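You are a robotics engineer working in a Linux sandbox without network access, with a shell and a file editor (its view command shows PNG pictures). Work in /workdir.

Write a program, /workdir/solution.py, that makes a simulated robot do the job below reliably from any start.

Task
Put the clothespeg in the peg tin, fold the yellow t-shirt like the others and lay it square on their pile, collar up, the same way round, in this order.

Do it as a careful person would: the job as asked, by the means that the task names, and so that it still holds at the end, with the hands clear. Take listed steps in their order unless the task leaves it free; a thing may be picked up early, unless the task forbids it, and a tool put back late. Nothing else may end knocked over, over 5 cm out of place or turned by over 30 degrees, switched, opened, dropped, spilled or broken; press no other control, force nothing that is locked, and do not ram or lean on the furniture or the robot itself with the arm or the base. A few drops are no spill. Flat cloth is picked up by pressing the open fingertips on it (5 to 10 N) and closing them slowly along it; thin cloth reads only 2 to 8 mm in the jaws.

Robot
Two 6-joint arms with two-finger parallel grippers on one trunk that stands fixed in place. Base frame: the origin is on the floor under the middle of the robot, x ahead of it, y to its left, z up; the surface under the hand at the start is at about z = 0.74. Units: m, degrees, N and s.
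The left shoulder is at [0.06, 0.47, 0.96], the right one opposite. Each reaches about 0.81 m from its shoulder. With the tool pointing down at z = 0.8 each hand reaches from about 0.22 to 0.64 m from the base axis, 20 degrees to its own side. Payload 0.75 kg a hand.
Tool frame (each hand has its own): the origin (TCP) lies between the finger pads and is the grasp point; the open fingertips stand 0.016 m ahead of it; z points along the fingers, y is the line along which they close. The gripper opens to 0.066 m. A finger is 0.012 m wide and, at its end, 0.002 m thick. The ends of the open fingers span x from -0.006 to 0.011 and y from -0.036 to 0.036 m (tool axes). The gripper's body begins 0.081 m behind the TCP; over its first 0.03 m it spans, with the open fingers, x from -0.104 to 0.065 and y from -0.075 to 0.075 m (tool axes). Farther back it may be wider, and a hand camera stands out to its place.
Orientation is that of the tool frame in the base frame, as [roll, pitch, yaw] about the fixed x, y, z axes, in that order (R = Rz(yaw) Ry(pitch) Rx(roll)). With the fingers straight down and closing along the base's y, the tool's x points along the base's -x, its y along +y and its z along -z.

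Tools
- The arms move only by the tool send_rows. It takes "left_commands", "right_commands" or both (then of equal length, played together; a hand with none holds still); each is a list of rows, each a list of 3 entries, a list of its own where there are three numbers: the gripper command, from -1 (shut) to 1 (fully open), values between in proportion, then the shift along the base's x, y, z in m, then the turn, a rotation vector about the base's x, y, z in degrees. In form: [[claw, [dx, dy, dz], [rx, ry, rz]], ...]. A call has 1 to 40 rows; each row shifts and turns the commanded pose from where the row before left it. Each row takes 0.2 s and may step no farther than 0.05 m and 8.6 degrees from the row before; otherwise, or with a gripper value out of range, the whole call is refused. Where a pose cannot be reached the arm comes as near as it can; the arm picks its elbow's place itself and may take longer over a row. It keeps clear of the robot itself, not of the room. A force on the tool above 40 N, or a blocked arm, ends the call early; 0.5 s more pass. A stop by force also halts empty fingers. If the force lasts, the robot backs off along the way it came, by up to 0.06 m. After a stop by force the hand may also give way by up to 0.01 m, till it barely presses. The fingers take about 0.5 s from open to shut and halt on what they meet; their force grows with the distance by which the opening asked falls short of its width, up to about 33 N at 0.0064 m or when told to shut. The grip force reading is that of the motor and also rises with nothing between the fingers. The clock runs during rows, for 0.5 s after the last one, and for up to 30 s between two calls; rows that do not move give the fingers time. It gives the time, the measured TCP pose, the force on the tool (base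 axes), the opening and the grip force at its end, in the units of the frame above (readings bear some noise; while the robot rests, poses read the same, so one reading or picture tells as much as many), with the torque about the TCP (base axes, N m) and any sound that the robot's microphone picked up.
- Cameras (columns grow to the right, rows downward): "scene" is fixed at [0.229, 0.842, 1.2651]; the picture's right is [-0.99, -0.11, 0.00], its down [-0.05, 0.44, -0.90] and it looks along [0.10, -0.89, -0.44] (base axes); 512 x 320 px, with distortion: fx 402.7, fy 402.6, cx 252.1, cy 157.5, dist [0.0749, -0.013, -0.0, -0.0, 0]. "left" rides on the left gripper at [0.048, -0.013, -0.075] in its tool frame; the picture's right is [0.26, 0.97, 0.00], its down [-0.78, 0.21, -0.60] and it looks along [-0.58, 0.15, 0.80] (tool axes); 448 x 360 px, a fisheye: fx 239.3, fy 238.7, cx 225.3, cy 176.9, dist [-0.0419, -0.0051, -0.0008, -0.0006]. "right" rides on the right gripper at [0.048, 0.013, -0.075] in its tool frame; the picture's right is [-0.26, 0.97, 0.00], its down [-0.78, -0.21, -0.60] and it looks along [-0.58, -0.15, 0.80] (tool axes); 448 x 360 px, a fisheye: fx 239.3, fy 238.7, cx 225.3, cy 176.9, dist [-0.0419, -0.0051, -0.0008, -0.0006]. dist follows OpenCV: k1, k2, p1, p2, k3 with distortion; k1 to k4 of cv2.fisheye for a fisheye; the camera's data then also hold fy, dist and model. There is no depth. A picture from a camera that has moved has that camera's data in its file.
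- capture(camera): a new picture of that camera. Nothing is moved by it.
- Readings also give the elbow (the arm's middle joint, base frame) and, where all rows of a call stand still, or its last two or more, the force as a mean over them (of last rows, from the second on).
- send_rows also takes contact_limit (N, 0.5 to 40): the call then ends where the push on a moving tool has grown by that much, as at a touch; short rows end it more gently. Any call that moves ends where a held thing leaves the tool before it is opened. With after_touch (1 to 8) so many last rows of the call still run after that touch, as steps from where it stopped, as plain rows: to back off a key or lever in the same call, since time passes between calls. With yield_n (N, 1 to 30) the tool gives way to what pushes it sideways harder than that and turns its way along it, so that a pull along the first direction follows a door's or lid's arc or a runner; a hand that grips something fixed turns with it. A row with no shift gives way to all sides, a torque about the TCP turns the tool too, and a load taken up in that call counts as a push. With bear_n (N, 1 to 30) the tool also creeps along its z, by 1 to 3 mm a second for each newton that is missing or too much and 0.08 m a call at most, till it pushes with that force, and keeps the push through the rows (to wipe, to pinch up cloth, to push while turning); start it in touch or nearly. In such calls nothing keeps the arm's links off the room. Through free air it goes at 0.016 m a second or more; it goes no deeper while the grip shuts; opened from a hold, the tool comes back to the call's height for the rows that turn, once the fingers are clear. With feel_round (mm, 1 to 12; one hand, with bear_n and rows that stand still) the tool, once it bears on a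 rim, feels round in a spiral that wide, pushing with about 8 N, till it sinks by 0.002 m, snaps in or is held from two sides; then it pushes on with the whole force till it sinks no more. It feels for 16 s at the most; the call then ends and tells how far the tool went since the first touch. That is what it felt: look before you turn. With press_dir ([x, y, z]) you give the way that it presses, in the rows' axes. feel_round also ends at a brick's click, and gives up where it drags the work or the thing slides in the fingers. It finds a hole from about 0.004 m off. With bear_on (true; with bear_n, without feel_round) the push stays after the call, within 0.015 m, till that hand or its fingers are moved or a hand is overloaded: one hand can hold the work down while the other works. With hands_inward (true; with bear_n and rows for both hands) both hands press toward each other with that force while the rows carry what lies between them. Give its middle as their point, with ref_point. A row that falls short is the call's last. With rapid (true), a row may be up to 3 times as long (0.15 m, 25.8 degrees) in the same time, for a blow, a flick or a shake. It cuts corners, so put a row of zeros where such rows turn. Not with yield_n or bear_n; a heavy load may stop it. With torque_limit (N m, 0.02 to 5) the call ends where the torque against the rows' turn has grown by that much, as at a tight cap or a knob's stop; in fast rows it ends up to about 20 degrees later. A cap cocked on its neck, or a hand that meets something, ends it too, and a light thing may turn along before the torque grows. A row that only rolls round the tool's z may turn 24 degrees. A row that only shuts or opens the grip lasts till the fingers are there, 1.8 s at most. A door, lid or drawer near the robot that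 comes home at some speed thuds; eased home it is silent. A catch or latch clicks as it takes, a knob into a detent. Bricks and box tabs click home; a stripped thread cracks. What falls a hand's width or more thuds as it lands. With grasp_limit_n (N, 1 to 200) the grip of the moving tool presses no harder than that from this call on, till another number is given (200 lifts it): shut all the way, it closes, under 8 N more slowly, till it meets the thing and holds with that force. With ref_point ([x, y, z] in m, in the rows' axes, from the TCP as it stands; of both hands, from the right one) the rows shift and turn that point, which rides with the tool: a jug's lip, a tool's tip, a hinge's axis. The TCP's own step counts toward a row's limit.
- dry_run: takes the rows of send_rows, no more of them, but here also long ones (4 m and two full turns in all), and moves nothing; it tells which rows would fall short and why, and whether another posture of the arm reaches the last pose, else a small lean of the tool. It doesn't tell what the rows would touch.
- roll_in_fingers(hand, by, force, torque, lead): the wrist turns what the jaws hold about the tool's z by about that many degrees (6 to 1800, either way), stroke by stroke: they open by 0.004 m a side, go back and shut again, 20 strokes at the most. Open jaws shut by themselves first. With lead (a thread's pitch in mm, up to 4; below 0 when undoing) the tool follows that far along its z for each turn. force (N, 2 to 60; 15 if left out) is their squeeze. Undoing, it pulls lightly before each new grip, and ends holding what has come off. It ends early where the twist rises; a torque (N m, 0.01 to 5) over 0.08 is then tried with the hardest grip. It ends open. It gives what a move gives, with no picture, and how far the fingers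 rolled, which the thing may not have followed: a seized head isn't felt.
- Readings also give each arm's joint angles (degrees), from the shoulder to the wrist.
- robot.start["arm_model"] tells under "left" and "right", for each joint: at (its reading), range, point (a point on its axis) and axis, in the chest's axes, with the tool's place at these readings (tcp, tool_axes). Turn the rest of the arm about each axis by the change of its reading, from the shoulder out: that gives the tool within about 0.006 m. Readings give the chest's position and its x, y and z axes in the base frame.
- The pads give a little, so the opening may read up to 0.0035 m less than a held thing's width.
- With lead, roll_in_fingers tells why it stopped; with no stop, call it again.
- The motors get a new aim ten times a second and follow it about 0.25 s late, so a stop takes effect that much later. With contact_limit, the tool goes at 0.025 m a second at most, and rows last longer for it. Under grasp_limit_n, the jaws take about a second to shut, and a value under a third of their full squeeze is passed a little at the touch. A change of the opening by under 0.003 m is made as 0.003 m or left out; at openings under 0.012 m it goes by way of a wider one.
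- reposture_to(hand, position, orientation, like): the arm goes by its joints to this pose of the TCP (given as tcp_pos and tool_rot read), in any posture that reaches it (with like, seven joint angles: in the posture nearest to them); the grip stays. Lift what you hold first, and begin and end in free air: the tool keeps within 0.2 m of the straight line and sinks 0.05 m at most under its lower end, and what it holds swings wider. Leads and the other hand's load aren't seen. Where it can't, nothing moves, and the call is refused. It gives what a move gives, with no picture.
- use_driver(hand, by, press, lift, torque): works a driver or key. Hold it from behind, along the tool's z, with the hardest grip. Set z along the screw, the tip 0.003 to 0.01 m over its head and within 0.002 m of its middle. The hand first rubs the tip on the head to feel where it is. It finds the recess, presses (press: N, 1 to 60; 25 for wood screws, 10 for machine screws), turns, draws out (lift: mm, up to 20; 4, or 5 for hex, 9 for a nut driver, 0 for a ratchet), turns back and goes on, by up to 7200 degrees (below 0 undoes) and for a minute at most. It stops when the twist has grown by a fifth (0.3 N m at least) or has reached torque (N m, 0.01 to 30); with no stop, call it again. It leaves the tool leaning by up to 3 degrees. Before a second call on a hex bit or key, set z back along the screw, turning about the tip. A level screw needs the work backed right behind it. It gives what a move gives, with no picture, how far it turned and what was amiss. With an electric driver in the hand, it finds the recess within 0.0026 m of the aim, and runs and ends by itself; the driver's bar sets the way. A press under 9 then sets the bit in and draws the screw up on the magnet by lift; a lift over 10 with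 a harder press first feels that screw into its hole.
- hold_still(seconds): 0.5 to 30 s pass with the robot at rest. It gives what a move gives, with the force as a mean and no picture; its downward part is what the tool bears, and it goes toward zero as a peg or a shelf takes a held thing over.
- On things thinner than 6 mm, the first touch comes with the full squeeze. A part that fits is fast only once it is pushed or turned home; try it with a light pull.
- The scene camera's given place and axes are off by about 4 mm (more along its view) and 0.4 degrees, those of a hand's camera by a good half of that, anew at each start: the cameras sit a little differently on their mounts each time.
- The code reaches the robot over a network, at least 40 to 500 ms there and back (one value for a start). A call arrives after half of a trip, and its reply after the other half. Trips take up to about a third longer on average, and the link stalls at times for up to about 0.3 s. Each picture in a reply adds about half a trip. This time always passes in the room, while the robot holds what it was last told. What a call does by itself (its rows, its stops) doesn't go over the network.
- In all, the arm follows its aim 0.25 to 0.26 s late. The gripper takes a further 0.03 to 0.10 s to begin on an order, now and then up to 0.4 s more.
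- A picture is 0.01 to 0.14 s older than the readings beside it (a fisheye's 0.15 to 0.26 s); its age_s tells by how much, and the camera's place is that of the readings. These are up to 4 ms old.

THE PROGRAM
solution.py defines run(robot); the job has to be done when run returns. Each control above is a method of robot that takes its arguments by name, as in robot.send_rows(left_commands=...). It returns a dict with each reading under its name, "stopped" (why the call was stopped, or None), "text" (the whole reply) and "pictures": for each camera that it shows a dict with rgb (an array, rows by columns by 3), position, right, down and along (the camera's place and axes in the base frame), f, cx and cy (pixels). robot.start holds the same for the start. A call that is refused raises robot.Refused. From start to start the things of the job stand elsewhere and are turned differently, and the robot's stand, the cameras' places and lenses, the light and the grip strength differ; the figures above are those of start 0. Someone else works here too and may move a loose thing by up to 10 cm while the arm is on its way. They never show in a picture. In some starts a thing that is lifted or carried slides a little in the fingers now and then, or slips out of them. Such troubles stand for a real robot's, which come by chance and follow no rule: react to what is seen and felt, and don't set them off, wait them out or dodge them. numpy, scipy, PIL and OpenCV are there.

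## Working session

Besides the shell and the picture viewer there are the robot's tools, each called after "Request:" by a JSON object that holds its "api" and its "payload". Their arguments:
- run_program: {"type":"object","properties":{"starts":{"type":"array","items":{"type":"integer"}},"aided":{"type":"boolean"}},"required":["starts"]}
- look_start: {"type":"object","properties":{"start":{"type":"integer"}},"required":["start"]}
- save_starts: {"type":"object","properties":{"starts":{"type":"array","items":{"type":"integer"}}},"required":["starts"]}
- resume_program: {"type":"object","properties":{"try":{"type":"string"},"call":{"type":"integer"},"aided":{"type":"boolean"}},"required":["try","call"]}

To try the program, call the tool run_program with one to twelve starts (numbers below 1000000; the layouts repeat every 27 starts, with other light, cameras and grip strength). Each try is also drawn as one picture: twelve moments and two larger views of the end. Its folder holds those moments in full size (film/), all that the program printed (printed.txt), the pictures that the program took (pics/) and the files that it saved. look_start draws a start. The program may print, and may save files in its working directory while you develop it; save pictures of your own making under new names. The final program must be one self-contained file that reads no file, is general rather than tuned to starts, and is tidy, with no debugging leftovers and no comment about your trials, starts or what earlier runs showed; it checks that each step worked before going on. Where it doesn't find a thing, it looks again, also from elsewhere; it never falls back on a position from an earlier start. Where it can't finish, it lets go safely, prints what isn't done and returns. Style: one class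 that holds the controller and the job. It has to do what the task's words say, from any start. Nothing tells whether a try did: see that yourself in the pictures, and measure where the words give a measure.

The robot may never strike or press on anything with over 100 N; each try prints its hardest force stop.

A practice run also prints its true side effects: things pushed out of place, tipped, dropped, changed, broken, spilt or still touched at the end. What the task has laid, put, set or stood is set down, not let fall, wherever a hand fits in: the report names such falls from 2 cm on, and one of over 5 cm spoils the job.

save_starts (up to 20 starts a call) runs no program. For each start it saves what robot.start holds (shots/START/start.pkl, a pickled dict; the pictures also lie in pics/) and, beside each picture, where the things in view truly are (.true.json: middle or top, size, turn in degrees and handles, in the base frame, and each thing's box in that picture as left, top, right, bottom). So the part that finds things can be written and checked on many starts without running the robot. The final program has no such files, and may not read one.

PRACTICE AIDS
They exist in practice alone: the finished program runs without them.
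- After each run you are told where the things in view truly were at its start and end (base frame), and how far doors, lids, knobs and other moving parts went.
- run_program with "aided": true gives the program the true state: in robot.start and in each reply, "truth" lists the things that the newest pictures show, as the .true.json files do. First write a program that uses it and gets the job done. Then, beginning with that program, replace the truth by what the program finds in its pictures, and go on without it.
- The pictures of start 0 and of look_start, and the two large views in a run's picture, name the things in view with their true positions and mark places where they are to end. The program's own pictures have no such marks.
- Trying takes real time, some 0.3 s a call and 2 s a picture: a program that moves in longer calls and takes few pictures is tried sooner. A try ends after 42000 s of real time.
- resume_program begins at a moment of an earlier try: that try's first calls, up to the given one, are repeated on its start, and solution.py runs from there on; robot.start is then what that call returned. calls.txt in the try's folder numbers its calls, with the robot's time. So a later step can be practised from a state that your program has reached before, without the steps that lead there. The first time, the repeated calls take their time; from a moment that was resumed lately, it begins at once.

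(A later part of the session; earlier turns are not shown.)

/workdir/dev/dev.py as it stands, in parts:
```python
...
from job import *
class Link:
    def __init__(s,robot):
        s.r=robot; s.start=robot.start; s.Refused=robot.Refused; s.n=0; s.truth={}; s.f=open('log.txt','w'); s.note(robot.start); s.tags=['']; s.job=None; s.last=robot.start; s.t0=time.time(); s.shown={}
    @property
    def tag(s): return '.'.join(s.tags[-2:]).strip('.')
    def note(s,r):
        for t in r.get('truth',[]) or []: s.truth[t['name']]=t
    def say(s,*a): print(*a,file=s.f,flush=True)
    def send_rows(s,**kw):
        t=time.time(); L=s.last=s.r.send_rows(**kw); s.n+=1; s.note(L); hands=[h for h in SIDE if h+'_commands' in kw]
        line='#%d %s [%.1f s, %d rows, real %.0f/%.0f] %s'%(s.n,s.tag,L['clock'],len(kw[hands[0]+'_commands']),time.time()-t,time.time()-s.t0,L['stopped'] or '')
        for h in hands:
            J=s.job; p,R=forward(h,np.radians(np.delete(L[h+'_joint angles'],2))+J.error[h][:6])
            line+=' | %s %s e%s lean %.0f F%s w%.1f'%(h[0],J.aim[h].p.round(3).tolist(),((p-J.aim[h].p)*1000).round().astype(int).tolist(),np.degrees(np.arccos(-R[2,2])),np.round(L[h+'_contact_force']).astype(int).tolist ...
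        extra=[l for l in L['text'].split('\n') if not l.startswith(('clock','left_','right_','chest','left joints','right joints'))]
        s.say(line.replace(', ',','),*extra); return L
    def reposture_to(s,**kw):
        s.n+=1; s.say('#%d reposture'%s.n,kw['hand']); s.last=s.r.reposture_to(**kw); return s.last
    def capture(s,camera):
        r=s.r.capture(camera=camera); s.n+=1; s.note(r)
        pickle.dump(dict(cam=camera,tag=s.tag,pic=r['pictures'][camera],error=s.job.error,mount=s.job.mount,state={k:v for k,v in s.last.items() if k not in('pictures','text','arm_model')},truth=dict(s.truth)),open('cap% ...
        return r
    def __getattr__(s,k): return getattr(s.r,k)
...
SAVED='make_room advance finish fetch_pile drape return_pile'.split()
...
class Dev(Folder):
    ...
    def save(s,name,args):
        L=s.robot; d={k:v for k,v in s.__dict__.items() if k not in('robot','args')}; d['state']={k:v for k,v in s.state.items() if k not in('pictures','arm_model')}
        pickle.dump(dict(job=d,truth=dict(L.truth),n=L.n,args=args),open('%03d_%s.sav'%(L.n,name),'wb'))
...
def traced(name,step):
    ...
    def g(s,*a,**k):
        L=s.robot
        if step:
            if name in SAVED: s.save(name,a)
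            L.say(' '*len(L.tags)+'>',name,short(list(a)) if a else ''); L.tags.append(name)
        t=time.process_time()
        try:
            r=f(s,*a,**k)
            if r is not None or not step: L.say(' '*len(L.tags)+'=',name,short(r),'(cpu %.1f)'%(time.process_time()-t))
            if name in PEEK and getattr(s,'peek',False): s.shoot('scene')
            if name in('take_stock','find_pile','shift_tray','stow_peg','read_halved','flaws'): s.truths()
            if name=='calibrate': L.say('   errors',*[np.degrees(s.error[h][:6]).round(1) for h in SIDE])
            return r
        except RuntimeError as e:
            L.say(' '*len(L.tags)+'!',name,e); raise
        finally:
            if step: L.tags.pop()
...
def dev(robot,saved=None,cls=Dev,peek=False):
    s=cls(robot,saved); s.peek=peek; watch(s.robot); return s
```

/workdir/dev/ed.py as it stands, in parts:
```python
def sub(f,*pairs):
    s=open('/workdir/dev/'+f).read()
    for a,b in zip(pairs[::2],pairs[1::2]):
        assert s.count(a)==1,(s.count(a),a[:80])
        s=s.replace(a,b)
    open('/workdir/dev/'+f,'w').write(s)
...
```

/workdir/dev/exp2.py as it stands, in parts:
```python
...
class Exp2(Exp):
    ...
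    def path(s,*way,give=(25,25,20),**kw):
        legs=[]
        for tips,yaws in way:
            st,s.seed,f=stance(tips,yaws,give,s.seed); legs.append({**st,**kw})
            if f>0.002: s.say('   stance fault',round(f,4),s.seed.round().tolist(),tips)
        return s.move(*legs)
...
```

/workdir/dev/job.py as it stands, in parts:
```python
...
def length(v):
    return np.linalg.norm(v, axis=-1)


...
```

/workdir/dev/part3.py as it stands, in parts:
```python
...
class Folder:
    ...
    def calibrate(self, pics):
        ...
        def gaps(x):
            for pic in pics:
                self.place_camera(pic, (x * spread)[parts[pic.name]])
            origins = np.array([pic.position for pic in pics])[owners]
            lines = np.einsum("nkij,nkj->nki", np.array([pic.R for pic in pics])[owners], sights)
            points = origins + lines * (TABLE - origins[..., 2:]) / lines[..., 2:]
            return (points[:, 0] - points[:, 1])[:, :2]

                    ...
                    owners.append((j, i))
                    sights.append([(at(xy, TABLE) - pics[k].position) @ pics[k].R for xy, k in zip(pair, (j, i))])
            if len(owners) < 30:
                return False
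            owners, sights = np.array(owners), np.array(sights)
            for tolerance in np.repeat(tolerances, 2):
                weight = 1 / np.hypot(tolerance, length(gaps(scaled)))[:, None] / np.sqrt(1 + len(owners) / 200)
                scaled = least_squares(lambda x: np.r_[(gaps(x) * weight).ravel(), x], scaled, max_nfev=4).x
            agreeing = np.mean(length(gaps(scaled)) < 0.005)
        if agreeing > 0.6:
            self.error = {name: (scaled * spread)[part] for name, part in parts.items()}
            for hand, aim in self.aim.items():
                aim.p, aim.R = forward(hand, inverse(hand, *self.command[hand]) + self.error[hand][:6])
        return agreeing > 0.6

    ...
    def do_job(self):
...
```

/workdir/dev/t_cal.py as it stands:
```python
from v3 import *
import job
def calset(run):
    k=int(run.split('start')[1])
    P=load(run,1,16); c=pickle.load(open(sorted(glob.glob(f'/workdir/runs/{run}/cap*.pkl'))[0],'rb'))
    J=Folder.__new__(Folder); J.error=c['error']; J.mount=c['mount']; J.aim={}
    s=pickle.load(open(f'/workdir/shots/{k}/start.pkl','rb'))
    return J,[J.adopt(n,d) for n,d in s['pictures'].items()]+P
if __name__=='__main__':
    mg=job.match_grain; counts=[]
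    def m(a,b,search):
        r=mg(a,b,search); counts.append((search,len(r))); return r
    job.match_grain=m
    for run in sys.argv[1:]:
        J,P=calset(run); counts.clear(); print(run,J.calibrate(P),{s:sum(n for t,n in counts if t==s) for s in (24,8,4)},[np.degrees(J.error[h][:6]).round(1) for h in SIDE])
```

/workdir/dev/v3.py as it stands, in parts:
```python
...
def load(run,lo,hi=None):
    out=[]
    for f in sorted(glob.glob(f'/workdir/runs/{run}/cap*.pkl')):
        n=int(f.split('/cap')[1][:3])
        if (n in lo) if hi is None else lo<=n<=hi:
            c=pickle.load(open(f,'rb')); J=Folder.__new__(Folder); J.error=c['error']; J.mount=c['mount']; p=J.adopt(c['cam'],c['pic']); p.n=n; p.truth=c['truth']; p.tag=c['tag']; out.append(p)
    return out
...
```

```bash
cd /workdir; sed -n 380,730p dev/part3.py
```

```text
            try:
                self.move({"left": dict(p=at(start, 0.88), R=tool(yaw), grip=jaws(0.04))})
                self.move({"left": dict(p=at(start, RIM - 0.006))}, {"left": dict(grip=SHUT), "rows": 2})
                self.expect(self.holds("left"), "the grasp missed the rim")
                self.move({"left": dict(p=at(end, RIM - 0.003), R=tool(yaw + wrap(goal[2] - tray.frame[2])))})
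            except RuntimeError as trouble:
                print("Tray:", trouble)
            if self.holds("left"):
                tray.frame = np.r_[self.tip("left")[:2] - (end - goal[:2]), goal[2]]
            self.let_go(["left"], 0.04)
        raise RuntimeError("the tray could not be moved")

    def find_pile(self, near):
        pile, pics = self.things["pile"], []
        for shift in ([0, 0], [0.03, -0.06], [-0.03, 0.06]):
            pics += self.look_at("right", near[:2] + shift)
            frame = self.pile_in(pics, near[2] + np.array([-20, 0, 20]))
            if frame is not None:
                pile.frame = frame
                return pics
        raise RuntimeError("the pile is not in sight")

    def push(self, hand, path):
        """Push along (x, y, way) with both fingertips, low and leaning so that only they touch the bottom shirt."""
        flip = easy_yaw(hand, path.mean(0), path[:, 2].mean()) - path[:, 2].mean()
        lean = PUSH_LEAN * np.cos(np.radians(flip))

        def pose(x, y, way, back=0, height=0.007):
            tip = at([x, y] - back * toward(way), TABLE + height + 0.03 * hinge(radius(hand, [x, y]) - 0.5))
            return stance({hand: tip}, {hand: way + flip}, [self.things["tin"]], (3, 20, 4), lean).poses

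        first, last = path[0], path[-1]
        for back in (RUN_UP, RUN_UP + 0.02):
            self.move({hand: dict(pose(*first, back, 0.12)[hand], grip=OPEN), **self.parked(OTHER[hand])},
                      pose(*first, back, 0.04), pose(*first, back, 0.003))
            if self.tip(hand)[2] < TABLE + 0.017:
                break
        self.move(*[dict(pose(*step), step=0.031) for step in path[::-3][::-1]], pose(*last),
                  pose(*last, 0.025, 0.015), pose(*last, 0.035, 0.13))
        if hand == "left":
            self.move(self.parked(hand))

    def move_pile(self, error, shirt=None):
        """Push the pile, looking after each push, till error(frame) is under 1."""
        pile, guide = self.things["pile"], None
        for pushes in range(30):
            if error(pile.frame) < np.interp(pushes, [2, 6], [1, 1.35]):
                return
            taken = np.any([distance_to(self.things[name], at(MAP, TABLE)) == 0 for name in ("tin", "tray")], 0)
            guide = guide or push_guide(error, depth_in(~taken if shirt is None else ~(taken | shirt)), self.table)
            push = best_push(pile.frame, guide)
            if push.toil > 35:
                break
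            try:
                self.push(push.hand, push.path)
            except RuntimeError as trouble:
                print("Pile:", trouble)
                self.move(self.raised([push.hand], 0.1), self.parked(push.hand))
            self.find_pile(push.frame)
        self.expect(error(pile.frame) < 1.7, "the pile could not be pushed into place")

    def return_pile(self, shirt=None):
        home = self.homes["pile"]
        self.move_pile(lambda f: np.hypot(length(f[..., :2] - home[:2]) / 0.023, wrap(f[..., 2] - home[2]) / 14), shirt)

    # ------------------------------------------------------------ opening the shirt out

    def lift_heap(self, pics):
        """Take hold of the shirt by its top, where it lies on the tray or on the pile."""
        spot = MAP[self.shirt_in(pics, RIM + 0.02)].mean(0)
        hand = min(SIDE, key=lambda hand: radius(hand, spot))
        floor = PILE_TOP if distance_to(self.things["pile"], at(spot, TABLE)) < 0.01 else TABLE + 0.004
        self.move({hand: dict(p=at(spot, 0.92), R=tool(heading(hand, spot)), grip=OPEN), **self.parked(OTHER[hand])})
        for z in np.linspace(0.825, floor + 0.012, 4):
            self.move({hand: dict(p=at(spot, z), grip=OPEN)}, {hand: dict(grip=SHUT), "rows": 2})
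            if self.width(hand) > 0.002:
                return hand
            self.move({hand: dict(grip=OPEN), "rows": 2})
        raise RuntimeError("the shirt could not be taken hold of")

    def take_end(self, mask):
        """Pinch the shirt where it stands out farthest."""
        middle, corners = MAP[mask].mean(0), convex(border(mask))
        for corner in sorted(corners, key=lambda corner: -length(corner - middle)):
            spot = corner + 0.018 * unit(middle - corner)
            hand = "right" if radius("right", spot) < 0.66 else min(SIDE, key=lambda hand: radius(hand, spot))
            yaw = easy_yaw(hand, spot, bearing(middle - corner))
            if self.can_pinch(hand, spot) and self.stance({hand: at(spot, TABLE)}, {hand: yaw}).fault < 0.003:
                self.move(self.parked(OTHER[hand]))
                self.pinch({hand: spot}, {hand: yaw}, 0.055, press=0.009)
                return hand
        raise RuntimeError("no end of the shirt can be reached")

    def can_pinch(self, hand, spot):
        return (radius(hand, spot) < 0.715 and lookup(self.table, spot[None])[0] > 0.015
                and all(distance_to(box, at(spot, TABLE)) > 0.03 for box in self.things.values()))

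    def trail(self, hand, drop, lift=0.12):
        """Let the shirt hang from one hand, then lay most of it down with its lowest end toward the other hand."""
        k, other = SIDE[hand], OTHER[hand]
        x, y, R = max(0.41, self.edge + 0.11), 0.06 - 0.06 * k, tool(-70 * k)
        self.move({**self.raised([hand], lift), other: dict(grip=OPEN)},
                  {hand: dict(p=[x, y + 0.02 * k, TABLE + drop + 0.06], R=R), **self.parked(other)})
        self.expect(self.holds(hand), "the shirt slipped")
        self.move({hand: dict(p=[x, y, TABLE + drop])}, {hand: dict(p=[x + 0.05, y + (drop - 0.16) * k, TABLE + 0.16])})
        self.expect(self.holds(hand), "the shirt slipped")
        self.yaw[hand] = -70 * k

    def open_out(self, hand, by_end):
        """Pass the shirt on by its lowest end till the hands hold it far apart, then lay it down stretched."""
        for passes in range(4):
            self.trail(hand, *((0.47,) if by_end else (0.39, 0.36)))
            other, held = OTHER[hand], self.tip(hand)
            mask = self.shirt_in(self.look_at(other, np.array([held[0] - 0.03, 0.07])))
            cloth = MAP[mask & ((held[1] - MAP_Y) * SIDE[hand] > 0.05)]
            self.expect(len(cloth) > 100, "the shirt's end is not in sight")
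            end = cloth[np.argmax(length(cloth - held[:2]))]
            inward = unit(cloth[length(cloth - end) < 0.05].mean(0) - end)
            spot = end + 0.018 * inward
            self.pinch({other: spot}, {other: easy_yaw(other, spot, bearing(inward))}, 0.055, press=0.009)
            span = length(spot - held[:2]) + 0.55 * (held[2] - TABLE)
            if by_end and (span > 0.39 or passes > 1):
                break
            hand, by_end = other, True

        def line(x, z):
            return {hand: np.array([x, MIDDLE + SIDE[hand] * span / 2, z]) for hand in SIDE}

        span -= 0.005
        self.hoist(line(0.42, 1.08))
        span = self.tauten(line(0.42, 1.08), 0.52)
        far = max(0.605, self.edge + 0.29)
        self.carry(line(far - 0.285, 1.03), line(far, TABLE + 0.03))
        self.let_go(SIDE, 0.045)

    def side_hold(self, lie, face_up):
        """The handiest hold on a hem corner and the sleeve of the same side, if there is one."""
        choices = []
        for side, (upper, worse), top in product((1, -1), ((SLEEVE_HOLD, 0), (SHOULDER_HOLD, 1.5)), SIDE):
            points = {hand: upper if hand == top else HEM_HOLD for hand in SIDE}
            found = {hand: free_spot(lie, points[hand] * [1, side]) for hand in SIDE}
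            if not all(spot and self.can_pinch(hand, spot.p) for hand, spot in found.items()):
                continue
            spots = {hand: spot.p for hand, spot in found.items()}
            turn = wrap(90 - bearing(spots["left"] - spots["right"]))
            yaws = {hand: easy_yaw(hand, spot.p, spot.across + 90 + turn / 3) - turn / 3 for hand, spot in found.items()}
            plan = self.stance({hand: at(spots[hand], TABLE) for hand in SIDE}, yaws)
            cost = worse + plan.effort / 2 + sum(spot.doubt for spot in found.values()) + (top == "right")
            if face_up is not None and face_up != (side == -SIDE[top]):
                cost += 3.5
            if plan.fault < 0.003 and abs(turn) < 115:
                choices.append(SimpleNamespace(cost=cost, top=top, points=points, spots=spots, yaws=yaws))
        return min(choices, key=lambda hold: hold.cost, default=None)

    def spread(self, hold):
        """Let the shirt hang from one side and lay it down flat, with that side farthest from the robot."""
        angle, middle = (90, [0.52, MIDDLE]) if hold.top == "left" else (-105, [0.51, MIDDLE - 0.015])
        (high, wide), (low, narrow) = hold.points[hold.top], hold.points[OTHER[hold.top]]
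        along = {hold.top: high, OTHER[hold.top]: low}
        across = {hand: point[1] - 0.012 for hand, point in hold.points.items()}

        def hang(ahead, height):
            return {hand: at(placed([along[hand] - SHIRT_LENGTH / 2, -SIDE[hold.top] * ahead], [*middle, angle]),
                             TABLE + across[hand] + height) for hand in SIDE}

        self.pinch(hold.spots, hold.yaws, 0.04)
        self.hoist(hang(-0.13, 0.3))
        span = self.tauten(hang(-0.13, 0.3), high - low + 0.07)
        slack = np.sqrt(max(span**2 - (wide - narrow)**2, 0.02)) - (high - low)
        along = {hold.top: high + slack / 2, OTHER[hold.top]: low - slack / 2}
        down = {hand: hang(across[hand] - 0.008, 0.025 - across[hand])[hand] for hand in SIDE}
        self.carry(hang(-0.25, 0.29), hang(-0.25, 0.25), hang(-0.1, 0.11), hang(0.06, -0.04), down)
        self.let_go(SIDE, 0.04)

    # ------------------------------------------------------------ folding

    def waist_hold(self, frame):
        """The hold for the half fold, if the shirt lies so that both hands get at it."""
        spots = dict(zip(SIDE, sorted(placed([[HALF_FOLD, 0.1], [HALF_FOLD, -0.1]], frame), key=lambda p: -p[0])))
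        across = bearing(spots["left"] - spots["right"])
        yaws = {hand: across + np.clip(heading(hand, spot) - across, -35, 35) for hand, spot in spots.items()}
        if abs(across) < 40 and self.stance({hand: at(spots[hand], TABLE) for hand in SIDE}, yaws).fault < 0.003:
            return SimpleNamespace(spots=spots, yaws=yaws, angle=90 * np.sign(wrap(frame[2])))
        return None

    def halve(self, hold):
        """Lift the shirt by its waist and lay it down with the hem half under the collar half."""
        def pair(along, height):
            middle = [max(0.44, self.edge + 0.135), MIDDLE - 0.012] + (along - 0.088) * toward(hold.angle)
            return {hand: at(middle + [0.104 * SIDE[hand], 0], TABLE + height) for hand in SIDE}

        self.pinch(hold.spots, hold.yaws, 0.05)
        self.hoist(pair(0.15, 0.26))
        self.carry(pair(0.195, 0.24))
        self.carry(pair(0.195, 0.2), pair(0.12, 0.145), pair(0.05, 0.075), pair(0, 0.022), step=0.035)
        self.let_go(SIDE, 0.025)

    def read_halved(self, angle):
        pics = self.look_down()
        mask = self.shirt_in(pics, TABLE + 0.01)
        apple = mask & (survey(pics, "red", TABLE + 0.012) > 0.5)
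        self.expect(area(apple) > 0.7 * APPLE_AREA, "the halved shirt does not show its front")
        frame, fold = fit_halved(mask, MAP[apple].mean(0), angle)
        self.expect(abs(SHIRT_LENGTH - fold - 0.218) < 0.03, "the half fold is out of true")
        return SimpleNamespace(frame=frame, fold=fold, mask=mask, top="left" if angle > 0 else "right")

    def fetch_pile(self, halved):
        """Bring the pile beside the halved shirt and roughly in line with it, where both hands reach across it."""
        lead = 0.07 if halved.top == "left" else -0.085

        def awkward(frames):
            reach = np.maximum(*(radius("left", placed([lead, side], frames)) for side in (0.09, -0.09)))
            askew = abs(wrap(frames[..., 2] - halved.frame[2] - 20))
            return hinge(reach - 0.675) / 0.028 + hinge(askew - 20) / 7 + hinge(0.4 - frames[..., 0]) / 0.02

        self.move_pile(awkward, halved.mask)

    def drape(self, halved):
        """Lift the halved shirt by its near fold line and lay it on the pile, out and back, so both sides turn under."""
        pile, far = self.things["pile"].frame, -SIDE[halved.top]
        along = {hand: SHIRT_LENGTH - 0.048 if hand == halved.top else halved.fold + 0.025 for hand in SIDE}
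        spots = {hand: placed([along[hand], -far * SIDE_FOLD], halved.frame) for hand in SIDE}
        middle = (halved.fold + SHIRT_LENGTH) / 2

        def line(ahead, height):
            return {hand: at(placed([along[hand] - middle - 0.005 * far * SIDE[hand], far * ahead], pile),
                             PILE_TOP + height) for hand in SIDE}

        self.pinch(spots, dict.fromkeys(SIDE, wrap(halved.frame[2] + 90, 180) - 90), 0.06, TABLE + 0.002, 0.01)
        self.hoist({hand: at(spots[hand] + [0.04, 0.003 * SIDE[hand]], PILE_TOP + 0.35) for hand in SIDE})
        self.hoist(line(-0.05, 0.355))
        self.carry(line(-0.045, 0.32), line(0.09, 0.183), step=0.035)
        self.carry(line(0, 0.12), line(-0.078, 0.026), step=0.035)
        self.let_go(SIDE, 0.03)

    def flaws(self, pics):
        """What keeps the shirt from lying neatly on the pile."""
        pile, mask = self.things["pile"].frame, self.shirt_in(pics, PILE_TOP + 0.015)
        apple = mask & (survey(pics, "red", PILE_TOP + 0.028) > 0.5)
        if area(apple) < 0.7 * APPLE_AREA:
            return ["its front does not show"]
        cloth = local(MAP[mask], pile)
        edges = np.percentile(cloth, [0.3, 99.7], 0) + [[-CELL / 2], [CELL / 2]]
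        size, pile_size = edges[1] - edges[0], np.array([0.22, 0.182])
        faults = {"its edges are off the pile's": abs(edges - np.outer([-0.5, 0.5], pile_size)).max() > 0.02,
                  "its size is off": abs(size - pile_size).max() > 0.022,
                  "it is not square": area(mask) < 0.83 * size.prod(),
                  "its collar is off the middle": abs(local(MAP[apple].mean(0), pile)[1] - edges[:, 1].mean()) > 0.02}
        return [name for name, fault in faults.items() if fault]

    def advance(self):
        """Look at the shirt and take it one step on; tell whether it then lies neatly on the pile."""
        pics = self.look_down()
        mask = self.shirt_in(pics)
        if area(mask) < 0.01:
            pics = self.look_round()
            mask = self.shirt_in(pics)
        self.expect(area(mask) > 0.01, "the shirt is not in sight")
        middle = at(MAP[self.shirt_in(pics, RIM)].mean(0), TABLE)
        if any(distance_to(self.things[name], middle) < 0.02 for name in ("tray", "pile")):
            self.loaded = False
            hand = self.lift_heap(self.look_at(min(SIDE, key=lambda hand: radius(hand, middle)), middle))
            if length(self.things["pile"].frame[:2] - self.homes["pile"][:2]) > 0.04:
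                self.set_down()
            else:
                self.open_out(hand, False)
            return False
        self.return_pile(mask)
        lie, apple = read_lie(mask), area(mask & (survey(pics, "red", TABLE + 0.006) > 0.5))
        face_up = apple > 0.5 * APPLE_AREA if area(mask) > 0.11 else None
        hold = face_up and lies_open(lie) and self.waist_hold(lie.frame)
        if hold:
            self.halve(hold)
            return self.finish(hold.angle)
        hold = lie.overlap > 0.8 and self.side_hold(lie, face_up)
        if hold:
            self.spread(hold)
        else:
            self.open_out(self.take_end(mask), True)
        return False

    def finish(self, angle):
        """Take the halved shirt onto the pile."""
        halved = self.read_halved(angle)
        self.fetch_pile(halved)
        self.drape(halved)
        self.loaded = True
        self.move(self.parked("left"))
        flaws = self.flaws(self.look_at("right", self.things["pile"].frame))
        self.expect(not flaws, "the shirt is not neat: " + ", ".join(flaws))
        return True

    def set_down(self):
        """After a mishap, put the shirt back on the table and empty the hands."""
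        holders = [hand for hand in SIDE if self.holds(hand)]
        if holders and max(self.tip(hand)[2] for hand in holders) > TABLE + 0.06:
            hand = holders[0]
            self.trail(hand, 0.42, 0.15)
            self.move({hand: dict(p=self.aim[hand].p * [1, 1, 0] + [0.02, 0.05 * SIDE[hand], TABLE + 0.05])})
        self.let_go(SIDE, 0.055)
        self.unwind()

    def fold_shirt(self):
        for _ in range(24):
            try:
                if self.advance():
                    return
            except RuntimeError as trouble:
                print("Shirt:", trouble)
                self.attempt(self.set_down)
        raise RuntimeError("the shirt is not folded neatly on the pile")

    # ------------------------------------------------------------ the whole job

    def attempt(self, step, *arguments):
        try:
            step(*arguments)
            return True
        except (RuntimeError, self.robot.Refused) as trouble:
            print("Trouble:", trouble)
            return False

    def make_room(self):
        """Note where the pile and the tray stand, and slide the tray to the table's left end."""
        self.find_pile(self.things["pile"].frame)
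        self.homes = {name: self.things[name].frame.copy() for name in ("pile", "tray")}
        x, _, angle = self.homes["tray"]
        end = MAP_Y[(self.table > 0) & (abs(MAP_X - x) < 0.05)].max()
        self.shift_tray(np.array([x, end - 0.095, 90 * np.round(angle / 90)]))

    def do_job(self):
        steps = {"the peg is not in the tin": lambda: self.stow_peg(self.take_stock()),
                 "the tray was not moved aside": self.make_room,
                 "the shirt is not folded neatly on the pile": self.fold_shirt}
        undone = list(steps)
        while undone and self.attempt(steps[undone[0]]):
            undone.pop(0)
        if self.homes and not self.attempt(self.return_pile):
            undone.append("the pile is not back in its place")
        if self.homes and not self.attempt(self.shift_tray, self.homes["tray"]):
            undone.append("the tray is not back in its place")
        self.attempt(self.move, self.raised(SIDE, 0.03, grip=OPEN), self.parked(*SIDE))
        print("Not done: " + "; ".join(undone) if undone else "Done.")


def run(robot):
    Folder(robot).do_job()
```

View /workdir/start0/pics/000_scene.png

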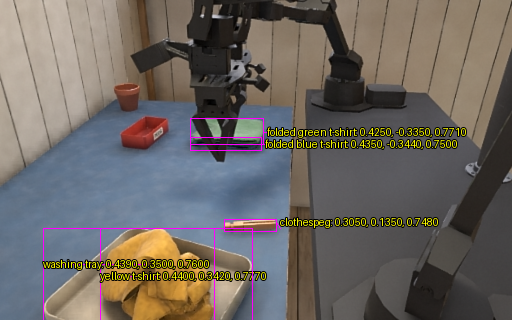

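```bash
cd /workdir; cat dev/v3.py; cat dev/t_cal2.py; cat dev/ed.py; python3 - <<'E'
import json
for k in range(27):
    T=json.load(open('shots/%d/pics/000_scene.true.json'%k))
    T=T if isinstance(T,list) else T.get('things',T)
    if k==0: print(json.dumps(T)[:2500])
E
```

```text
import sys,glob,pickle,time; sys.path.insert(0,'/workdir/dev')
from job import *
def load(run,lo,hi=None):
    out=[]
    for f in sorted(glob.glob(f'/workdir/runs/{run}/cap*.pkl')):
        n=int(f.split('/cap')[1][:3])
        if (n in lo) if hi is None else lo<=n<=hi:
            c=pickle.load(open(f,'rb')); J=Folder.__new__(Folder); J.error=c['error']; J.mount=c['mount']; p=J.adopt(c['cam'],c['pic']); p.n=n; p.truth=c['truth']; p.tag=c['tag']; out.append(p)
    return out
def job_at(run,n=None):
    fs=sorted(glob.glob(f'/workdir/runs/{run}/*.sav')); f=[f for f in fs if n is None or int(f.split('/')[-1][:3])<=n] or fs[:1]
    S=pickle.load(open(f[-1],'rb')); J=Folder.__new__(Folder); J.__dict__.update(S['job']); J.args=S['args']; return J
class View:
    """top view: x up, y left"""
    def __init__(s,pics,z=TABLE+0.005,xr=(0.2,0.8),yr=(-0.3,0.5),res=0.0016):
        s.x1,s.y1,s.res=xr[1],yr[1],res; X,Y=np.meshgrid(np.arange(xr[1],xr[0],-res),np.arange(yr[1],yr[0],-res),indexing='ij'); s.G=np.stack([X,Y],-1); P=at(s.G,z); acc=0; W=1e-12
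        for p in pics:
            p.colours=p.colours or colours(p); uv=project(p,P).astype(np.float32); r=lambda im: cv2.remap(np.asarray(im,np.float32),uv[...,0],uv[...,1],cv2.INTER_LINEAR)
            v=P-p.position; d=length(v); w=((r(p.colours['clear'])>0.99)+1e-4)*(r(np.ones(p.rgb.shape[:2]))>0.99)*(v@p.R[:,2]>0.3*d)*(v[...,2]**6/d**8)**2
            acc=acc+w[...,None]*r(p.rgb); W=W+w
        s.im=np.ascontiguousarray(np.clip(acc/W[...,None]*1.15,0,255).astype(np.uint8)[...,::-1])
    def px(s,p): return int(round((s.y1-p[1])/s.res)),int(round((s.x1-p[0])/s.res))
    def poly(s,P,c=(0,0,255),closed=True): cv2.polylines(s.im,[np.array([s.px(p) for p in P],np.int32)],closed,c,1,cv2.LINE_AA); return s
    def dot(s,p,c=(255,0,0),r=3): cv2.circle(s.im,s.px(p),r,c,-1); return s
    def mask(s,m,c=(255,255,255)):
        M=lookup(m.astype(np.float32),s.G)>0.5; s.im[M&~ndimage.binary_erosion(M)]=c; return s
    def text(s,t,y=16): cv2.putText(s.im,t,(4,y),0,0.5,(255,255,255),1,cv2.LINE_AA); return s
def sheet(ims,cols=3,name='m'):
    ims=[getattr(i,'im',i) for i in ims]; h=max(i.shape[0] for i in ims); w=max(i.shape[1] for i in ims)
    ims=[np.pad(i,((0,h-i.shape[0]+2),(0,w-i.shape[1]+2),(0,0))) for i in ims]; ims+=[0*ims[0]]*(-len(ims)%cols)
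    cv2.imwrite(f'/workdir/dev/out/{name}.png',np.vstack([np.hstack(ims[i:i+cols]) for i in range(0,len(ims),cols)]))
def raw(p):
    im=np.ascontiguousarray(p.rgb[...,::-1]); cv2.putText(im,'%d %s'%(p.n,p.tag[-22:]),(4,16),0,0.5,(255,255,255),1,cv2.LINE_AA); return im
from t_cal import *
import inspect,textwrap
src=textwrap.dedent(inspect.getsource(Folder.calibrate)).replace("    if agreeing > 0.6:","    self.dbg=(gaps(scaled),owners,scaled*spread,agreeing)\n    if True:")
ns=dict(vars(job)); exec(src,ns); np.set_printoptions(precision=1,suppress=True,linewidth=200)
for run in sys.argv[1:]:
    J,P=calset(run); ns['calibrate'](J,P); g,o,x,a=J.dbg
    print(run,'agree %.2f median %.1f'%(a,1000*np.median(length(g))),np.degrees(x[:6]),np.degrees(x[12:18]),x[24:27]*1000,x[6:9]*1000,x[18:21]*1000)
    print('   ',*['%s%s'%(p.name[0],(1000*np.median(np.r_[g[o[:,0]==i],-g[o[:,1]==i]],0)).round().astype(int)) for i,p in enumerate(P) if (o==i).any()])
def sub(f,*pairs):
    s=open('/workdir/dev/'+f).read()
    for a,b in zip(pairs[::2],pairs[1::2]):
        assert s.count(a)==1,(s.count(a),a[:80])
        s=s.replace(a,b)
    open('/workdir/dev/'+f,'w').write(s)
def between(f,a,b,new):
    s=open('/workdir/dev/'+f).read(); assert s.count(a)==1,a; i=s.index(a); j=s.index(b,i+1)
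    open('/workdir/dev/'+f,'w').write(s[:i]+new+s[j:])
[{"name": "clothespeg", "centre": [0.305, 0.135, 0.748], "size": [0.111, 0.016, 0.016], "yaw": 12.0, "tilt": 0, "foot_top_z": [0.74, 0.756], "box": [224, 219, 276, 231]}, {"name": "yellow t-shirt", "centre": [0.44, 0.342, 0.777], "corners": [[0.433, 0.452, 0.748], [0.34, 0.378, 0.746], [0.379, 0.266, 0.747], [0.537, 0.31, 0.784]], "top_z": 0.85, "own_corners": [[0.42, 0.326, 0.745], [0.442, 0.374, 0.746], [0.43, 0.432, 0.745], [0.476, 0.283, 0.745]], "lies_open": 0.18, "neck": [0.444, 0.368, 0.813], "box": [100, 228, 214, 323]}, {"name": "washing tray", "centre": [0.439, 0.35, 0.76], "size": [0.23, 0.27, 0.04], "yaw": -106.0, "tilt": 0, "foot_top_z": [0.74, 0.78], "box": [43, 228, 252, 324]}, {"name": "folded green t-shirt", "centre": [0.425, -0.335, 0.771], "size": [0.189, 0.229, 0.021], "yaw": -91.0, "tilt": 0, "foot_top_z": [0.761, 0.782], "box": [190, 118, 263, 144]}, {"name": "folded blue t-shirt", "centre": [0.435, -0.344, 0.75], "size": [0.189, 0.229, 0.021], "yaw": -93.0, "tilt": 0, "foot_top_z": [0.738, 0.762], "box": [190, 137, 261, 150]}]
```

```bash
cd /workdir/dev; cat t_cal.py; ls ../runs | tail -15; cat mk.sh
```

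```text
from v3 import *
import job
def calset(run):
    k=int(run.split('start')[1])
    P=load(run,1,16); c=pickle.load(open(sorted(glob.glob(f'/workdir/runs/{run}/cap*.pkl'))[0],'rb'))
    J=Folder.__new__(Folder); J.error=c['error']; J.mount=c['mount']; J.aim={}
    s=pickle.load(open(f'/workdir/shots/{k}/start.pkl','rb'))
    return J,[J.adopt(n,d) for n,d in s['pictures'].items()]+P
if __name__=='__main__':
    mg=job.match_grain; counts=[]
    def m(a,b,search):
        r=mg(a,b,search); counts.append((search,len(r))); return r
    job.match_grain=m
    for run in sys.argv[1:]:
        J,P=calset(run); counts.clear(); print(run,J.calibrate(P),{s:sum(n for t,n in counts if t==s) for s in (24,8,4)},[np.degrees(J.error[h][:6]).round(1) for h in SIDE])
011_start12
012_start21
013_start21
014_start21
015_start21
016_start21
017_start20
017_start3
017_start5
018_start12
018_start20
018_start26
018_start3
018_start7
018_start8
#!/bin/bash
cd /workdir/dev; cat part1.py part2.py $(ls part3.py 2>/dev/null) > job.py
```

```bash
cd /workdir/dev; python3 - <<'E'
from ed import *
sub('part3.py','agreeing = np.mean(length(gaps(scaled)) < 0.005)\n        if agreeing > 0.6:','agreeing = np.median(length(gaps(scaled))) < 0.008\n        if agreeing:',
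 'return agreeing > 0.6','return agreeing')
E
./mk.sh; time python3 t_cal.py 018_start26 018_start7
cat > ../solution.py <<'E'
import sys; sys.path.insert(0,'/workdir/dev')
from dev import *
def run(robot):
    dev(robot,peek=True).do_job()
E
```

```text
018_start26 True {24: 3170, 8: 5185, 4: 4871} [array([-0.8, -0.5,  0.2,  1.1, -0.8,  0.5]), array([ 1.1,  0.1, -0. , -2.7, -1.8, -2.1])]
018_start7 True {24: 3271, 8: 4746, 4: 4958} [array([ 0.2,  0.6, -0.1, -0.8,  1.1,  1.7]), array([-0. , -0.1, -0.1,  0.5,  0.9,  1.4])]
real	0m14.209s
user	0m17.091s
sys	0m0.492s
```

```bash
cd /workdir/dev; python3 - <<'E'
from ed import *
sub('dev.py',"class Link:\n","class Enough(BaseException): pass\nLIMIT=dict(real=4200,advance=12,trouble=3)\nclass Link:\n",
"        t=time.time(); L=s.last=s.r.send_rows(**kw)","        if time.time()-s.t0>LIMIT['real']: raise SystemError('time limit')\n        t=time.time(); L=s.last=s.r.send_rows(**kw)",
"            if name in SAVED: s.save(name,a)\n","            if name in SAVED: s.save(name,a)\n            if name in('advance','set_down'):\n                L.count[name]=L.count.get(name,0)+1\n                if L.count.get('advance',0)>LIMIT['advance'] or L.count.get('set_down',0)>LIMIT['trouble']: raise SystemError('step limit')\n",
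"s.shown={}","s.shown={}; s.count={}")
E
grep -n "LIMIT" dev.py | head
```

```text
7:LIMIT=dict(real=4200,advance=12,trouble=3)
17:        if time.time()-s.t0>LIMIT['real']: raise SystemError('time limit')
67:                if L.count.get('advance',0)>LIMIT['advance'] or L.count.get('set_down',0)>LIMIT['trouble']: raise SystemError('step limit')
```

Request:
{"api": "run_program", "payload": {"starts": [0,21,12], "aided": true}}

```text
start 0: the program crashed; ended at 396 s after 239 calls; force stops 0; side effects: wash pile was pushed out of place; wash pile was pushed out of place; wash tee is still touched; picture: runs/019_start0/film.png
truly, at the start (base frame, m): clothespeg middle [0.305, 0.135, 0.748], turned 12.0 degrees; yellow t-shirt middle [0.44, 0.342, 0.777], its own corners (two of the hem, then the upper outer ends) [[0.42, 0.326, 0.745], [0.442, 0.374, 0.746], [0.43, 0.432, 0.745], [0.476, 0.283, 0.745]], the middle of its top edge [0.444, 0.368, 0.813], 18% lying open; washing tray middle [0.439, 0.35, 0.76], turned -106.0 degrees; folded green t-shirt middle [0.425, -0.335, 0.771], turned -91.0 degrees; folded blue t-shirt middle [0.435, -0.344, 0.75], turned -93.0 degrees
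truly, at the end (base frame, m): clothespeg middle [0.688, -0.309, 0.752], turned 80.0 degrees; yellow t-shirt middle [0.435, 0.135, 1.12], its own corners (two of the hem, then the upper outer ends) [[0.398, 0.15, 1.101], [0.368, 0.133, 1.082], [0.418, 0.223, 1.04], [0.419, 0.118, 1.006]], the middle of its top edge [0.38, 0.092, 1.181], 15% lying open; washing tray middle [0.434, 0.58, 0.76], turned -90.0 degrees
Shirt: the shirt is not neat: its front does not show
Traceback (most recent call last):
  File "solution.py", line 4, in run
    dev(robot,peek=True).do_job()
    ~~~~~~~~~~~~~~~~~~~~~~~~~~~^^
  File "/workdir/dev/job.py", line 1303, in do_job
    while undone and self.attempt(steps[undone[0]]):
                     ~~~~~~~~~~~~^^^^^^^^^^^^^^^^^^
  File "/workdir/dev/job.py", line 1284, in attempt
    step(*arguments)
    ~~~~^^^^^^^^^^^^
  File "/workdir/dev/job.py", line 1273, in fold_shirt
    if self.advance():
       ~~~~~~~~~~~~^^
  File "/workdir/dev/dev.py", line 71, in g
    r=f(s,*a,**k)
  File "/workdir/dev/job.py", line 1231, in advance
    self.set_down()
    ~~~~~~~~~~~~~^^
  File "/workdir/dev/dev.py", line 71, in g
    r=f(s,*a,**k)
  File "/workdir/dev/job.py", line 1265, in set_down
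    self.trail(hand, 0.42, 0.15)
    ~~~~~~~~~~^^^^^^^^^^^^^^^^^^
  File "/workdir/dev/dev.py", line 71, in g
    r=f(s,*a,**k)
  File "/workdir/dev/job.py", line 1072, in trail
    self.move({hand: dict(p=[x, y, TABLE + drop])}, {hand: dict(p=[x + 0.05, y + (drop - 0.16) * k, TABLE + 0.16])})
    ~~~~~~~~~^^^^^^^^^^^^^^^^^^^^^^^^^^^^^^^^^^^^^^^^^^^^^^^^^^^^^^^^^^^^^^^^^^^^^^^^^^^^^^^^^^^^^^^^^^^^^^^^^^^^^^^
  File "/workdir/dev/job.py", line 679, in move
    self.state = self.robot.send_rows(**{hand + "_commands": rows[hand][first:first + 40] for hand in hands})
                 ~~~~~~~~~~~~~~~~~~~~^^^^^^^^^^^^^^^^^^^^^^^^^^^^^^^^^^^^^^^^^^^^^^^^^^^^^^^^^^^^^^^^^^^^^^^^
  File "/workdir/dev/dev.py", line 17, in send_rows
    if time.time()-s.t0>LIMIT['real']: raise SystemError('time limit')
                                       ^^^^^^^^^^^^^^^^^^^^^^^^^^^^^^^
SystemError: time limit

start 21: the program crashed; ended at 385 s after 211 calls; force stops 0; side effects: wash tee is still touched; picture: runs/019_start21/film.png
truly, at the start (base frame, m): clothespeg middle [0.498, 0.077, 0.748], turned 50.0 degrees; wash tin top [0.675, -0.385, 0.744], turned -129.0 degrees; yellow t-shirt middle [0.453, 0.358, 0.777], its own corners (two of the hem, then the upper outer ends) [[0.438, 0.338, 0.745], [0.445, 0.389, 0.746], [0.416, 0.441, 0.745], [0.505, 0.313, 0.745]], the middle of its top edge [0.449, 0.384, 0.813], 18% lying open; washing tray middle [0.449, 0.366, 0.76], turned -89.0 degrees; folded green t-shirt middle [0.424, -0.405, 0.771], turned -94.0 degrees; folded blue t-shirt middle [0.434, -0.417, 0.75], turned -96.0 degrees
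truly, at the end (base frame, m): wash tin top [0.675, -0.385, 0.744], turned -129.0 degrees; yellow t-shirt middle [0.555, 0.14, 0.757], its own corners (two of the hem, then the upper outer ends) [[0.587, -0.138, 0.755], [0.415, 0.071, 0.744], [0.562, 0.254, 0.746], [0.519, 0.112, 0.741]], the middle of its top edge [0.542, 0.309, 0.756], 40% lying open; washing tray middle [0.448, 0.531, 0.76], turned -91.0 degrees; peg tin middle [0.675, -0.385, 0.762], turned -129.0 degrees; folded green t-shirt middle [0.424, -0.405, 0.771], turned -94.0 degrees; folded blue t-shirt middle [0.434, -0.417, 0.75], turned -96.0 degrees
Traceback (most recent call last):
  File "solution.py", line 4, in run
    dev(robot,peek=True).do_job()
    ~~~~~~~~~~~~~~~~~~~~~~~~~~~^^
  File "/workdir/dev/job.py", line 1303, in do_job
    while undone and self.attempt(steps[undone[0]]):
                     ~~~~~~~~~~~~^^^^^^^^^^^^^^^^^^
  File "/workdir/dev/job.py", line 1284, in attempt
    step(*arguments)
    ~~~~^^^^^^^^^^^^
  File "/workdir/dev/job.py", line 1273, in fold_shirt
    if self.advance():
       ~~~~~~~~~~~~^^
  File "/workdir/dev/dev.py", line 71, in g
    r=f(s,*a,**k)
  File "/workdir/dev/job.py", line 1246, in advance
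    self.open_out(self.take_end(mask), True)
    ~~~~~~~~~~~~~^^^^^^^^^^^^^^^^^^^^^^^^^^^
  File "/workdir/dev/dev.py", line 71, in g
    r=f(s,*a,**k)
  File "/workdir/dev/job.py", line 1101, in open_out
    self.let_go(SIDE, 0.045)
    ~~~~~~~~~~~^^^^^^^^^^^^^
  File "/workdir/dev/job.py", line 693, in let_go
    self.move({hand: dict(grip=jaws(opening)) for hand in hands}, self.raised(hands, 0.08))
    ~~~~~~~~~^^^^^^^^^^^^^^^^^^^^^^^^^^^^^^^^^^^^^^^^^^^^^^^^^^^^^^^^^^^^^^^^^^^^^^^^^^^^^^
  File "/workdir/dev/job.py", line 679, in move
    self.state = self.robot.send_rows(**{hand + "_commands": rows[hand][first:first + 40] for hand in hands})
                 ~~~~~~~~~~~~~~~~~~~~^^^^^^^^^^^^^^^^^^^^^^^^^^^^^^^^^^^^^^^^^^^^^^^^^^^^^^^^^^^^^^^^^^^^^^^^
  File "/workdir/dev/dev.py", line 17, in send_rows
    if time.time()-s.t0>LIMIT['real']: raise SystemError('time limit')
                                       ^^^^^^^^^^^^^^^^^^^^^^^^^^^^^^^
SystemError: time limit

start 12: the program crashed; ended at 416 s after 219 calls; force stops 0; side effects: wash pile was pushed out of place; wash tee is still touched; picture: runs/019_start12/film.png
truly, at the start (base frame, m): clothespeg middle [0.294, 0.069, 0.748], turned 95.0 degrees; wash tin top [0.624, -0.492, 0.744], turned -127.0 degrees; yellow t-shirt middle [0.418, 0.294, 0.777], its own corners (two of the hem, then the upper outer ends) [[0.403, 0.274, 0.745], [0.411, 0.325, 0.746], [0.384, 0.378, 0.745], [0.468, 0.247, 0.745]], the middle of its top edge [0.415, 0.32, 0.813], 18% lying open; washing tray middle [0.414, 0.302, 0.76], turned -91.0 degrees; folded green t-shirt middle [0.372, -0.459, 0.771], turned -87.0 degrees; folded blue t-shirt middle [0.385, -0.465, 0.75], turned -89.0 degrees
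truly, at the end (base frame, m): yellow t-shirt middle [0.362, 0.057, 1.024], its own corners (two of the hem, then the upper outer ends) [[0.327, 0.15, 1.13], [0.319, 0.136, 0.907], [0.424, 0.036, 0.841], [0.34, 0.125, 1.127]], the middle of its top edge [0.367, 0.155, 0.997], 11% lying open; folded green t-shirt middle [0.456, -0.167, 0.771], turned 24.0 degrees; folded blue t-shirt middle [0.458, -0.162, 0.75], turned 21.0 degrees
Traceback (most recent call last):
  File "solution.py", line 4, in run
    dev(robot,peek=True).do_job()
    ~~~~~~~~~~~~~~~~~~~~~~~~~~~^^
  File "/workdir/dev/job.py", line 1303, in do_job
    while undone and self.attempt(steps[undone[0]]):
                     ~~~~~~~~~~~~^^^^^^^^^^^^^^^^^^
  File "/workdir/dev/job.py", line 1284, in attempt
    step(*arguments)
    ~~~~^^^^^^^^^^^^
  File "/workdir/dev/job.py", line 1273, in fold_shirt
    if self.advance():
       ~~~~~~~~~~~~^^
  File "/workdir/dev/dev.py", line 71, in g
    r=f(s,*a,**k)
  File "/workdir/dev/job.py", line 1241, in advance
    return self.finish(hold.angle)
           ~~~~~~~~~~~^^^^^^^^^^^^
  File "/workdir/dev/dev.py", line 71, in g
    r=f(s,*a,**k)
  File "/workdir/dev/job.py", line 1253, in finish
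    self.drape(halved)
    ~~~~~~~~~~^^^^^^^^
  File "/workdir/dev/dev.py", line 71, in g
    r=f(s,*a,**k)
  File "/workdir/dev/job.py", line 1198, in drape
    self.hoist(line(-0.05, 0.355))
    ~~~~~~~~~~^^^^^^^^^^^^^^^^^^^^
  File "/workdir/dev/dev.py", line 71, in g
    r=f(s,*a,**k)
  File "/workdir/dev/job.py", line 752, in hoist
    self.carry(*way, turn=turn)
    ~~~~~~~~~~^^^^^^^^^^^^^^^^^
  File "/workdir/dev/job.py", line 739, in carry
    self.move(*legs)
    ~~~~~~~~~^^^^^^^
  File "/workdir/dev/job.py", line 679, in move
    self.state = self.robot.send_rows(**{hand + "_commands": rows[hand][first:first + 40] for hand in hands})
                 ~~~~~~~~~~~~~~~~~~~~^^^^^^^^^^^^^^^^^^^^^^^^^^^^^^^^^^^^^^^^^^^^^^^^^^^^^^^^^^^^^^^^^^^^^^^^
  File "/workdir/dev/dev.py", line 17, in send_rows
    if time.time()-s.t0>LIMIT['real']: raise SystemError('time limit')
                                       ^^^^^^^^^^^^^^^^^^^^^^^^^^^^^^^
SystemError: time limit
```

```bash
cd /workdir/runs; for r in 019_start0 019_start21 019_start12; do echo "=== $r"; cat $r/printed.txt | head -5; grep -v '^#' $r/log.txt | grep -v 'pot\|spool' | grep -n 'advance\|read_lie\|lies_open\|hold\|> [a-z_]*$\|!\|yellow\|flaws\|halved\|> spread\|> halve\|> open_out\|> trail\|tauten [0-9]' | cut -c1-260 | tail -n +3 | head -70; done
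```

```text
=== 019_start0
Shirt: the shirt is not neat: its front does not show
Traceback (most recent call last):
45: > advance 
48:  > open_out [left False]
49:   > trail [left 0.390 0.360]
51:   > trail [right 0.470]
55:    = tauten 0.520 (cpu 0.3)
56:  = advance False (cpu 2.2)
57: > advance 
59:      read_lie <frame=[0.743, -0.02, 137.966] crease=[0.641, -0.271, 182.073] cost=0.001 mask=arr(220, 400) depth=arr(220, 400) overlap=0.941> (cpu 1.3)
63:    = tauten 0.381 (cpu 0.3)
64:  = advance False (cpu 3.3)
65: > advance 
67:      read_lie <frame=[0.489, -0.11, 78.21] crease=[0.657, 0.059, 170.347] cost=0.002 mask=arr(220, 400) depth=arr(220, 400) overlap=0.927> (cpu 1.3)
71:    = tauten 0.383 (cpu 0.3)
72:  = advance False (cpu 3.2)
73: > advance 
75:      read_lie <frame=[0.502, -0.131, 83.525] crease=[0.603, -0.566, 174.198] cost=0.002 mask=arr(220, 400) depth=arr(220, 400) overlap=0.931> (cpu 1.5)
76:      lies_open True (cpu 0.0)
80:   > read_halved [90.000]
81:    = read_halved <frame=[0.44, -0.234, 96.358] fold=0.212 mask=arr(220, 400) top=left> (cpu 0.4)
82:      true yellow t-shirt [0.42,0.072,0.752] [[0.273,0.125,0.748],[0.523,0.154,0.743],[0.488,0.122,0.759],[0.314,0.107,0.745]] [0.44,0.185,0.746] 0.785 0.4
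118:   = flaws [its front does not show] (cpu 0.2)
119:      true yellow t-shirt [0.405,-0.179,0.802] [[0.329,-0.132,0.79],[0.358,-0.163,0.787],[0.457,-0.207,0.782],[0.324,-0.174,0.794]] [0.397,-0.047,0.79] 0.853 0.27
122:   ! finish the shirt is not neat: its front does not show
123:  ! advance the shirt is not neat: its front does not show
125: > advance 
129:   > trail [right 0.420 0.150]
130:  = advance False (cpu 0.9)
131: > advance 
135:   > trail [right 0.420 0.150]
=== 019_start21
Traceback (most recent call last):
44: > advance 
47:  > open_out [left False]
48:   > trail [left 0.390 0.360]
50:   > trail [right 0.470]
54:    = tauten 0.510 (cpu 0.2)
55:  = advance False (cpu 2.4)
56: > advance 
58:      read_lie <frame=[0.726, -0.077, 123.251] crease=[0.687, 1.124, 537.247] cost=0.004 mask=arr(220, 400) depth=arr(220, 400) overlap=0.688> (cpu 1.5)
62:  > open_out [right True]
63:   > trail [right 0.470]
67:    = tauten 0.522 (cpu 0.0)
68:  = advance False (cpu 3.2)
69: > advance 
71:      read_lie <frame=[0.501, -0.057, 46.047] crease=[0.651, 0.325, 174.619] cost=0.001 mask=arr(220, 400) depth=arr(220, 400) overlap=0.950> (cpu 0.9)
75:    = tauten 0.359 (cpu 0.1)
76:  = advance False (cpu 2.5)
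77: > advance 
79:      read_lie <frame=[0.552, -0.131, 93.096] crease=[0.707, 0.441, 174.029] cost=0.002 mask=arr(220, 400) depth=arr(220, 400) overlap=0.938> (cpu 1.2)
83:    = tauten 0.381 (cpu 0.3)
84:  = advance False (cpu 2.8)
85: > advance 
87:      read_lie <frame=[0.522, -0.108, 89.823] crease=[-0.637, -0.268, -64.468] cost=0.003 mask=arr(220, 400) depth=arr(220, 400) overlap=0.874> (cpu 1.6)
88:      lies_open False (cpu 0.0)
92:    = tauten 0.337 (cpu 0.1)
93:  = advance False (cpu 3.1)
94: > advance 
96:      read_lie <frame=[0.566, -0.13, 108.251] crease=[-0.046, 0.839, 31.353] cost=0.004 mask=arr(220, 400) depth=arr(220, 400) overlap=0.783> (cpu 1.3)
100:  > open_out [right True]
101:   > trail [right 0.470]
105:    = tauten 0.495 (cpu 0.3)
=== 019_start12
Traceback (most recent call last):
39: > advance 
42:  > open_out [left False]
43:   > trail [left 0.390 0.360]
45:   > trail [right 0.470]
49:    = tauten 0.499 (cpu 0.2)
50:  = advance False (cpu 2.2)
51: > advance 
53:      read_lie <frame=[0.504, -0.053, 47.019] crease=[0.628, -0.037, 175.797] cost=0.002 mask=arr(220, 400) depth=arr(220, 400) overlap=0.937> (cpu 1.5)
57:    = tauten 0.338 (cpu 0.1)
58:  = advance False (cpu 3.3)
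59: > advance 
61:      read_lie <frame=[0.551, -0.143, 95.409] crease=[0.662, 0.054, 172.598] cost=0.002 mask=arr(220, 400) depth=arr(220, 400) overlap=0.926> (cpu 1.2)
65:    = tauten 0.379 (cpu 0.4)
66:  = advance False (cpu 3.5)
67: > advance 
69:      read_lie <frame=[0.534, -0.127, 87.449] crease=[0.66, 0.026, 171.463] cost=0.002 mask=arr(220, 400) depth=arr(220, 400) overlap=0.928> (cpu 1.1)
70:      lies_open False (cpu 0.0)
74:    = tauten 0.401 (cpu 0.3)
75:  = advance False (cpu 2.7)
76: > advance 
78:      read_lie <frame=[0.585, -0.144, 105.285] crease=[0.653, 1.243, 179.588] cost=0.001 mask=arr(220, 400) depth=arr(220, 400) overlap=0.952> (cpu 1.4)
79:      lies_open False (cpu 0.0)
83:    = tauten 0.381 (cpu 0.3)
84:  = advance False (cpu 3.2)
85: > advance 
87:      read_lie <frame=[0.535, -0.118, 87.627] crease=[0.728, 0.653, 174.054] cost=0.002 mask=arr(220, 400) depth=arr(220, 400) overlap=0.921> (cpu 1.7)
91:    = tauten 0.361 (cpu 0.2)
92:  = advance False (cpu 3.5)
93: > advance 
95:      read_lie <frame=[0.512, -0.114, 82.635] crease=[0.571, -0.778, 173.229] cost=0.002 mask=arr(220, 400) depth=arr(220, 400) overlap=0.921> (cpu 0.9)
96:      lies_open True (cpu 0.0)
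100:   > read_halved [90.000]
101:    = read_halved <frame=[0.441, -0.232, 98.642] fold=0.214 mask=arr(220, 400) top=left> (cpu 0.5)
102:      true yellow t-shirt [0.421,0.075,0.751] [[0.272,0.152,0.751],[0.511,0.16,0.742],[0.507,0.124,0.768],[0.277,0.121,0.753]] [0.455,0.183,0.752] 0.777 0.43
```

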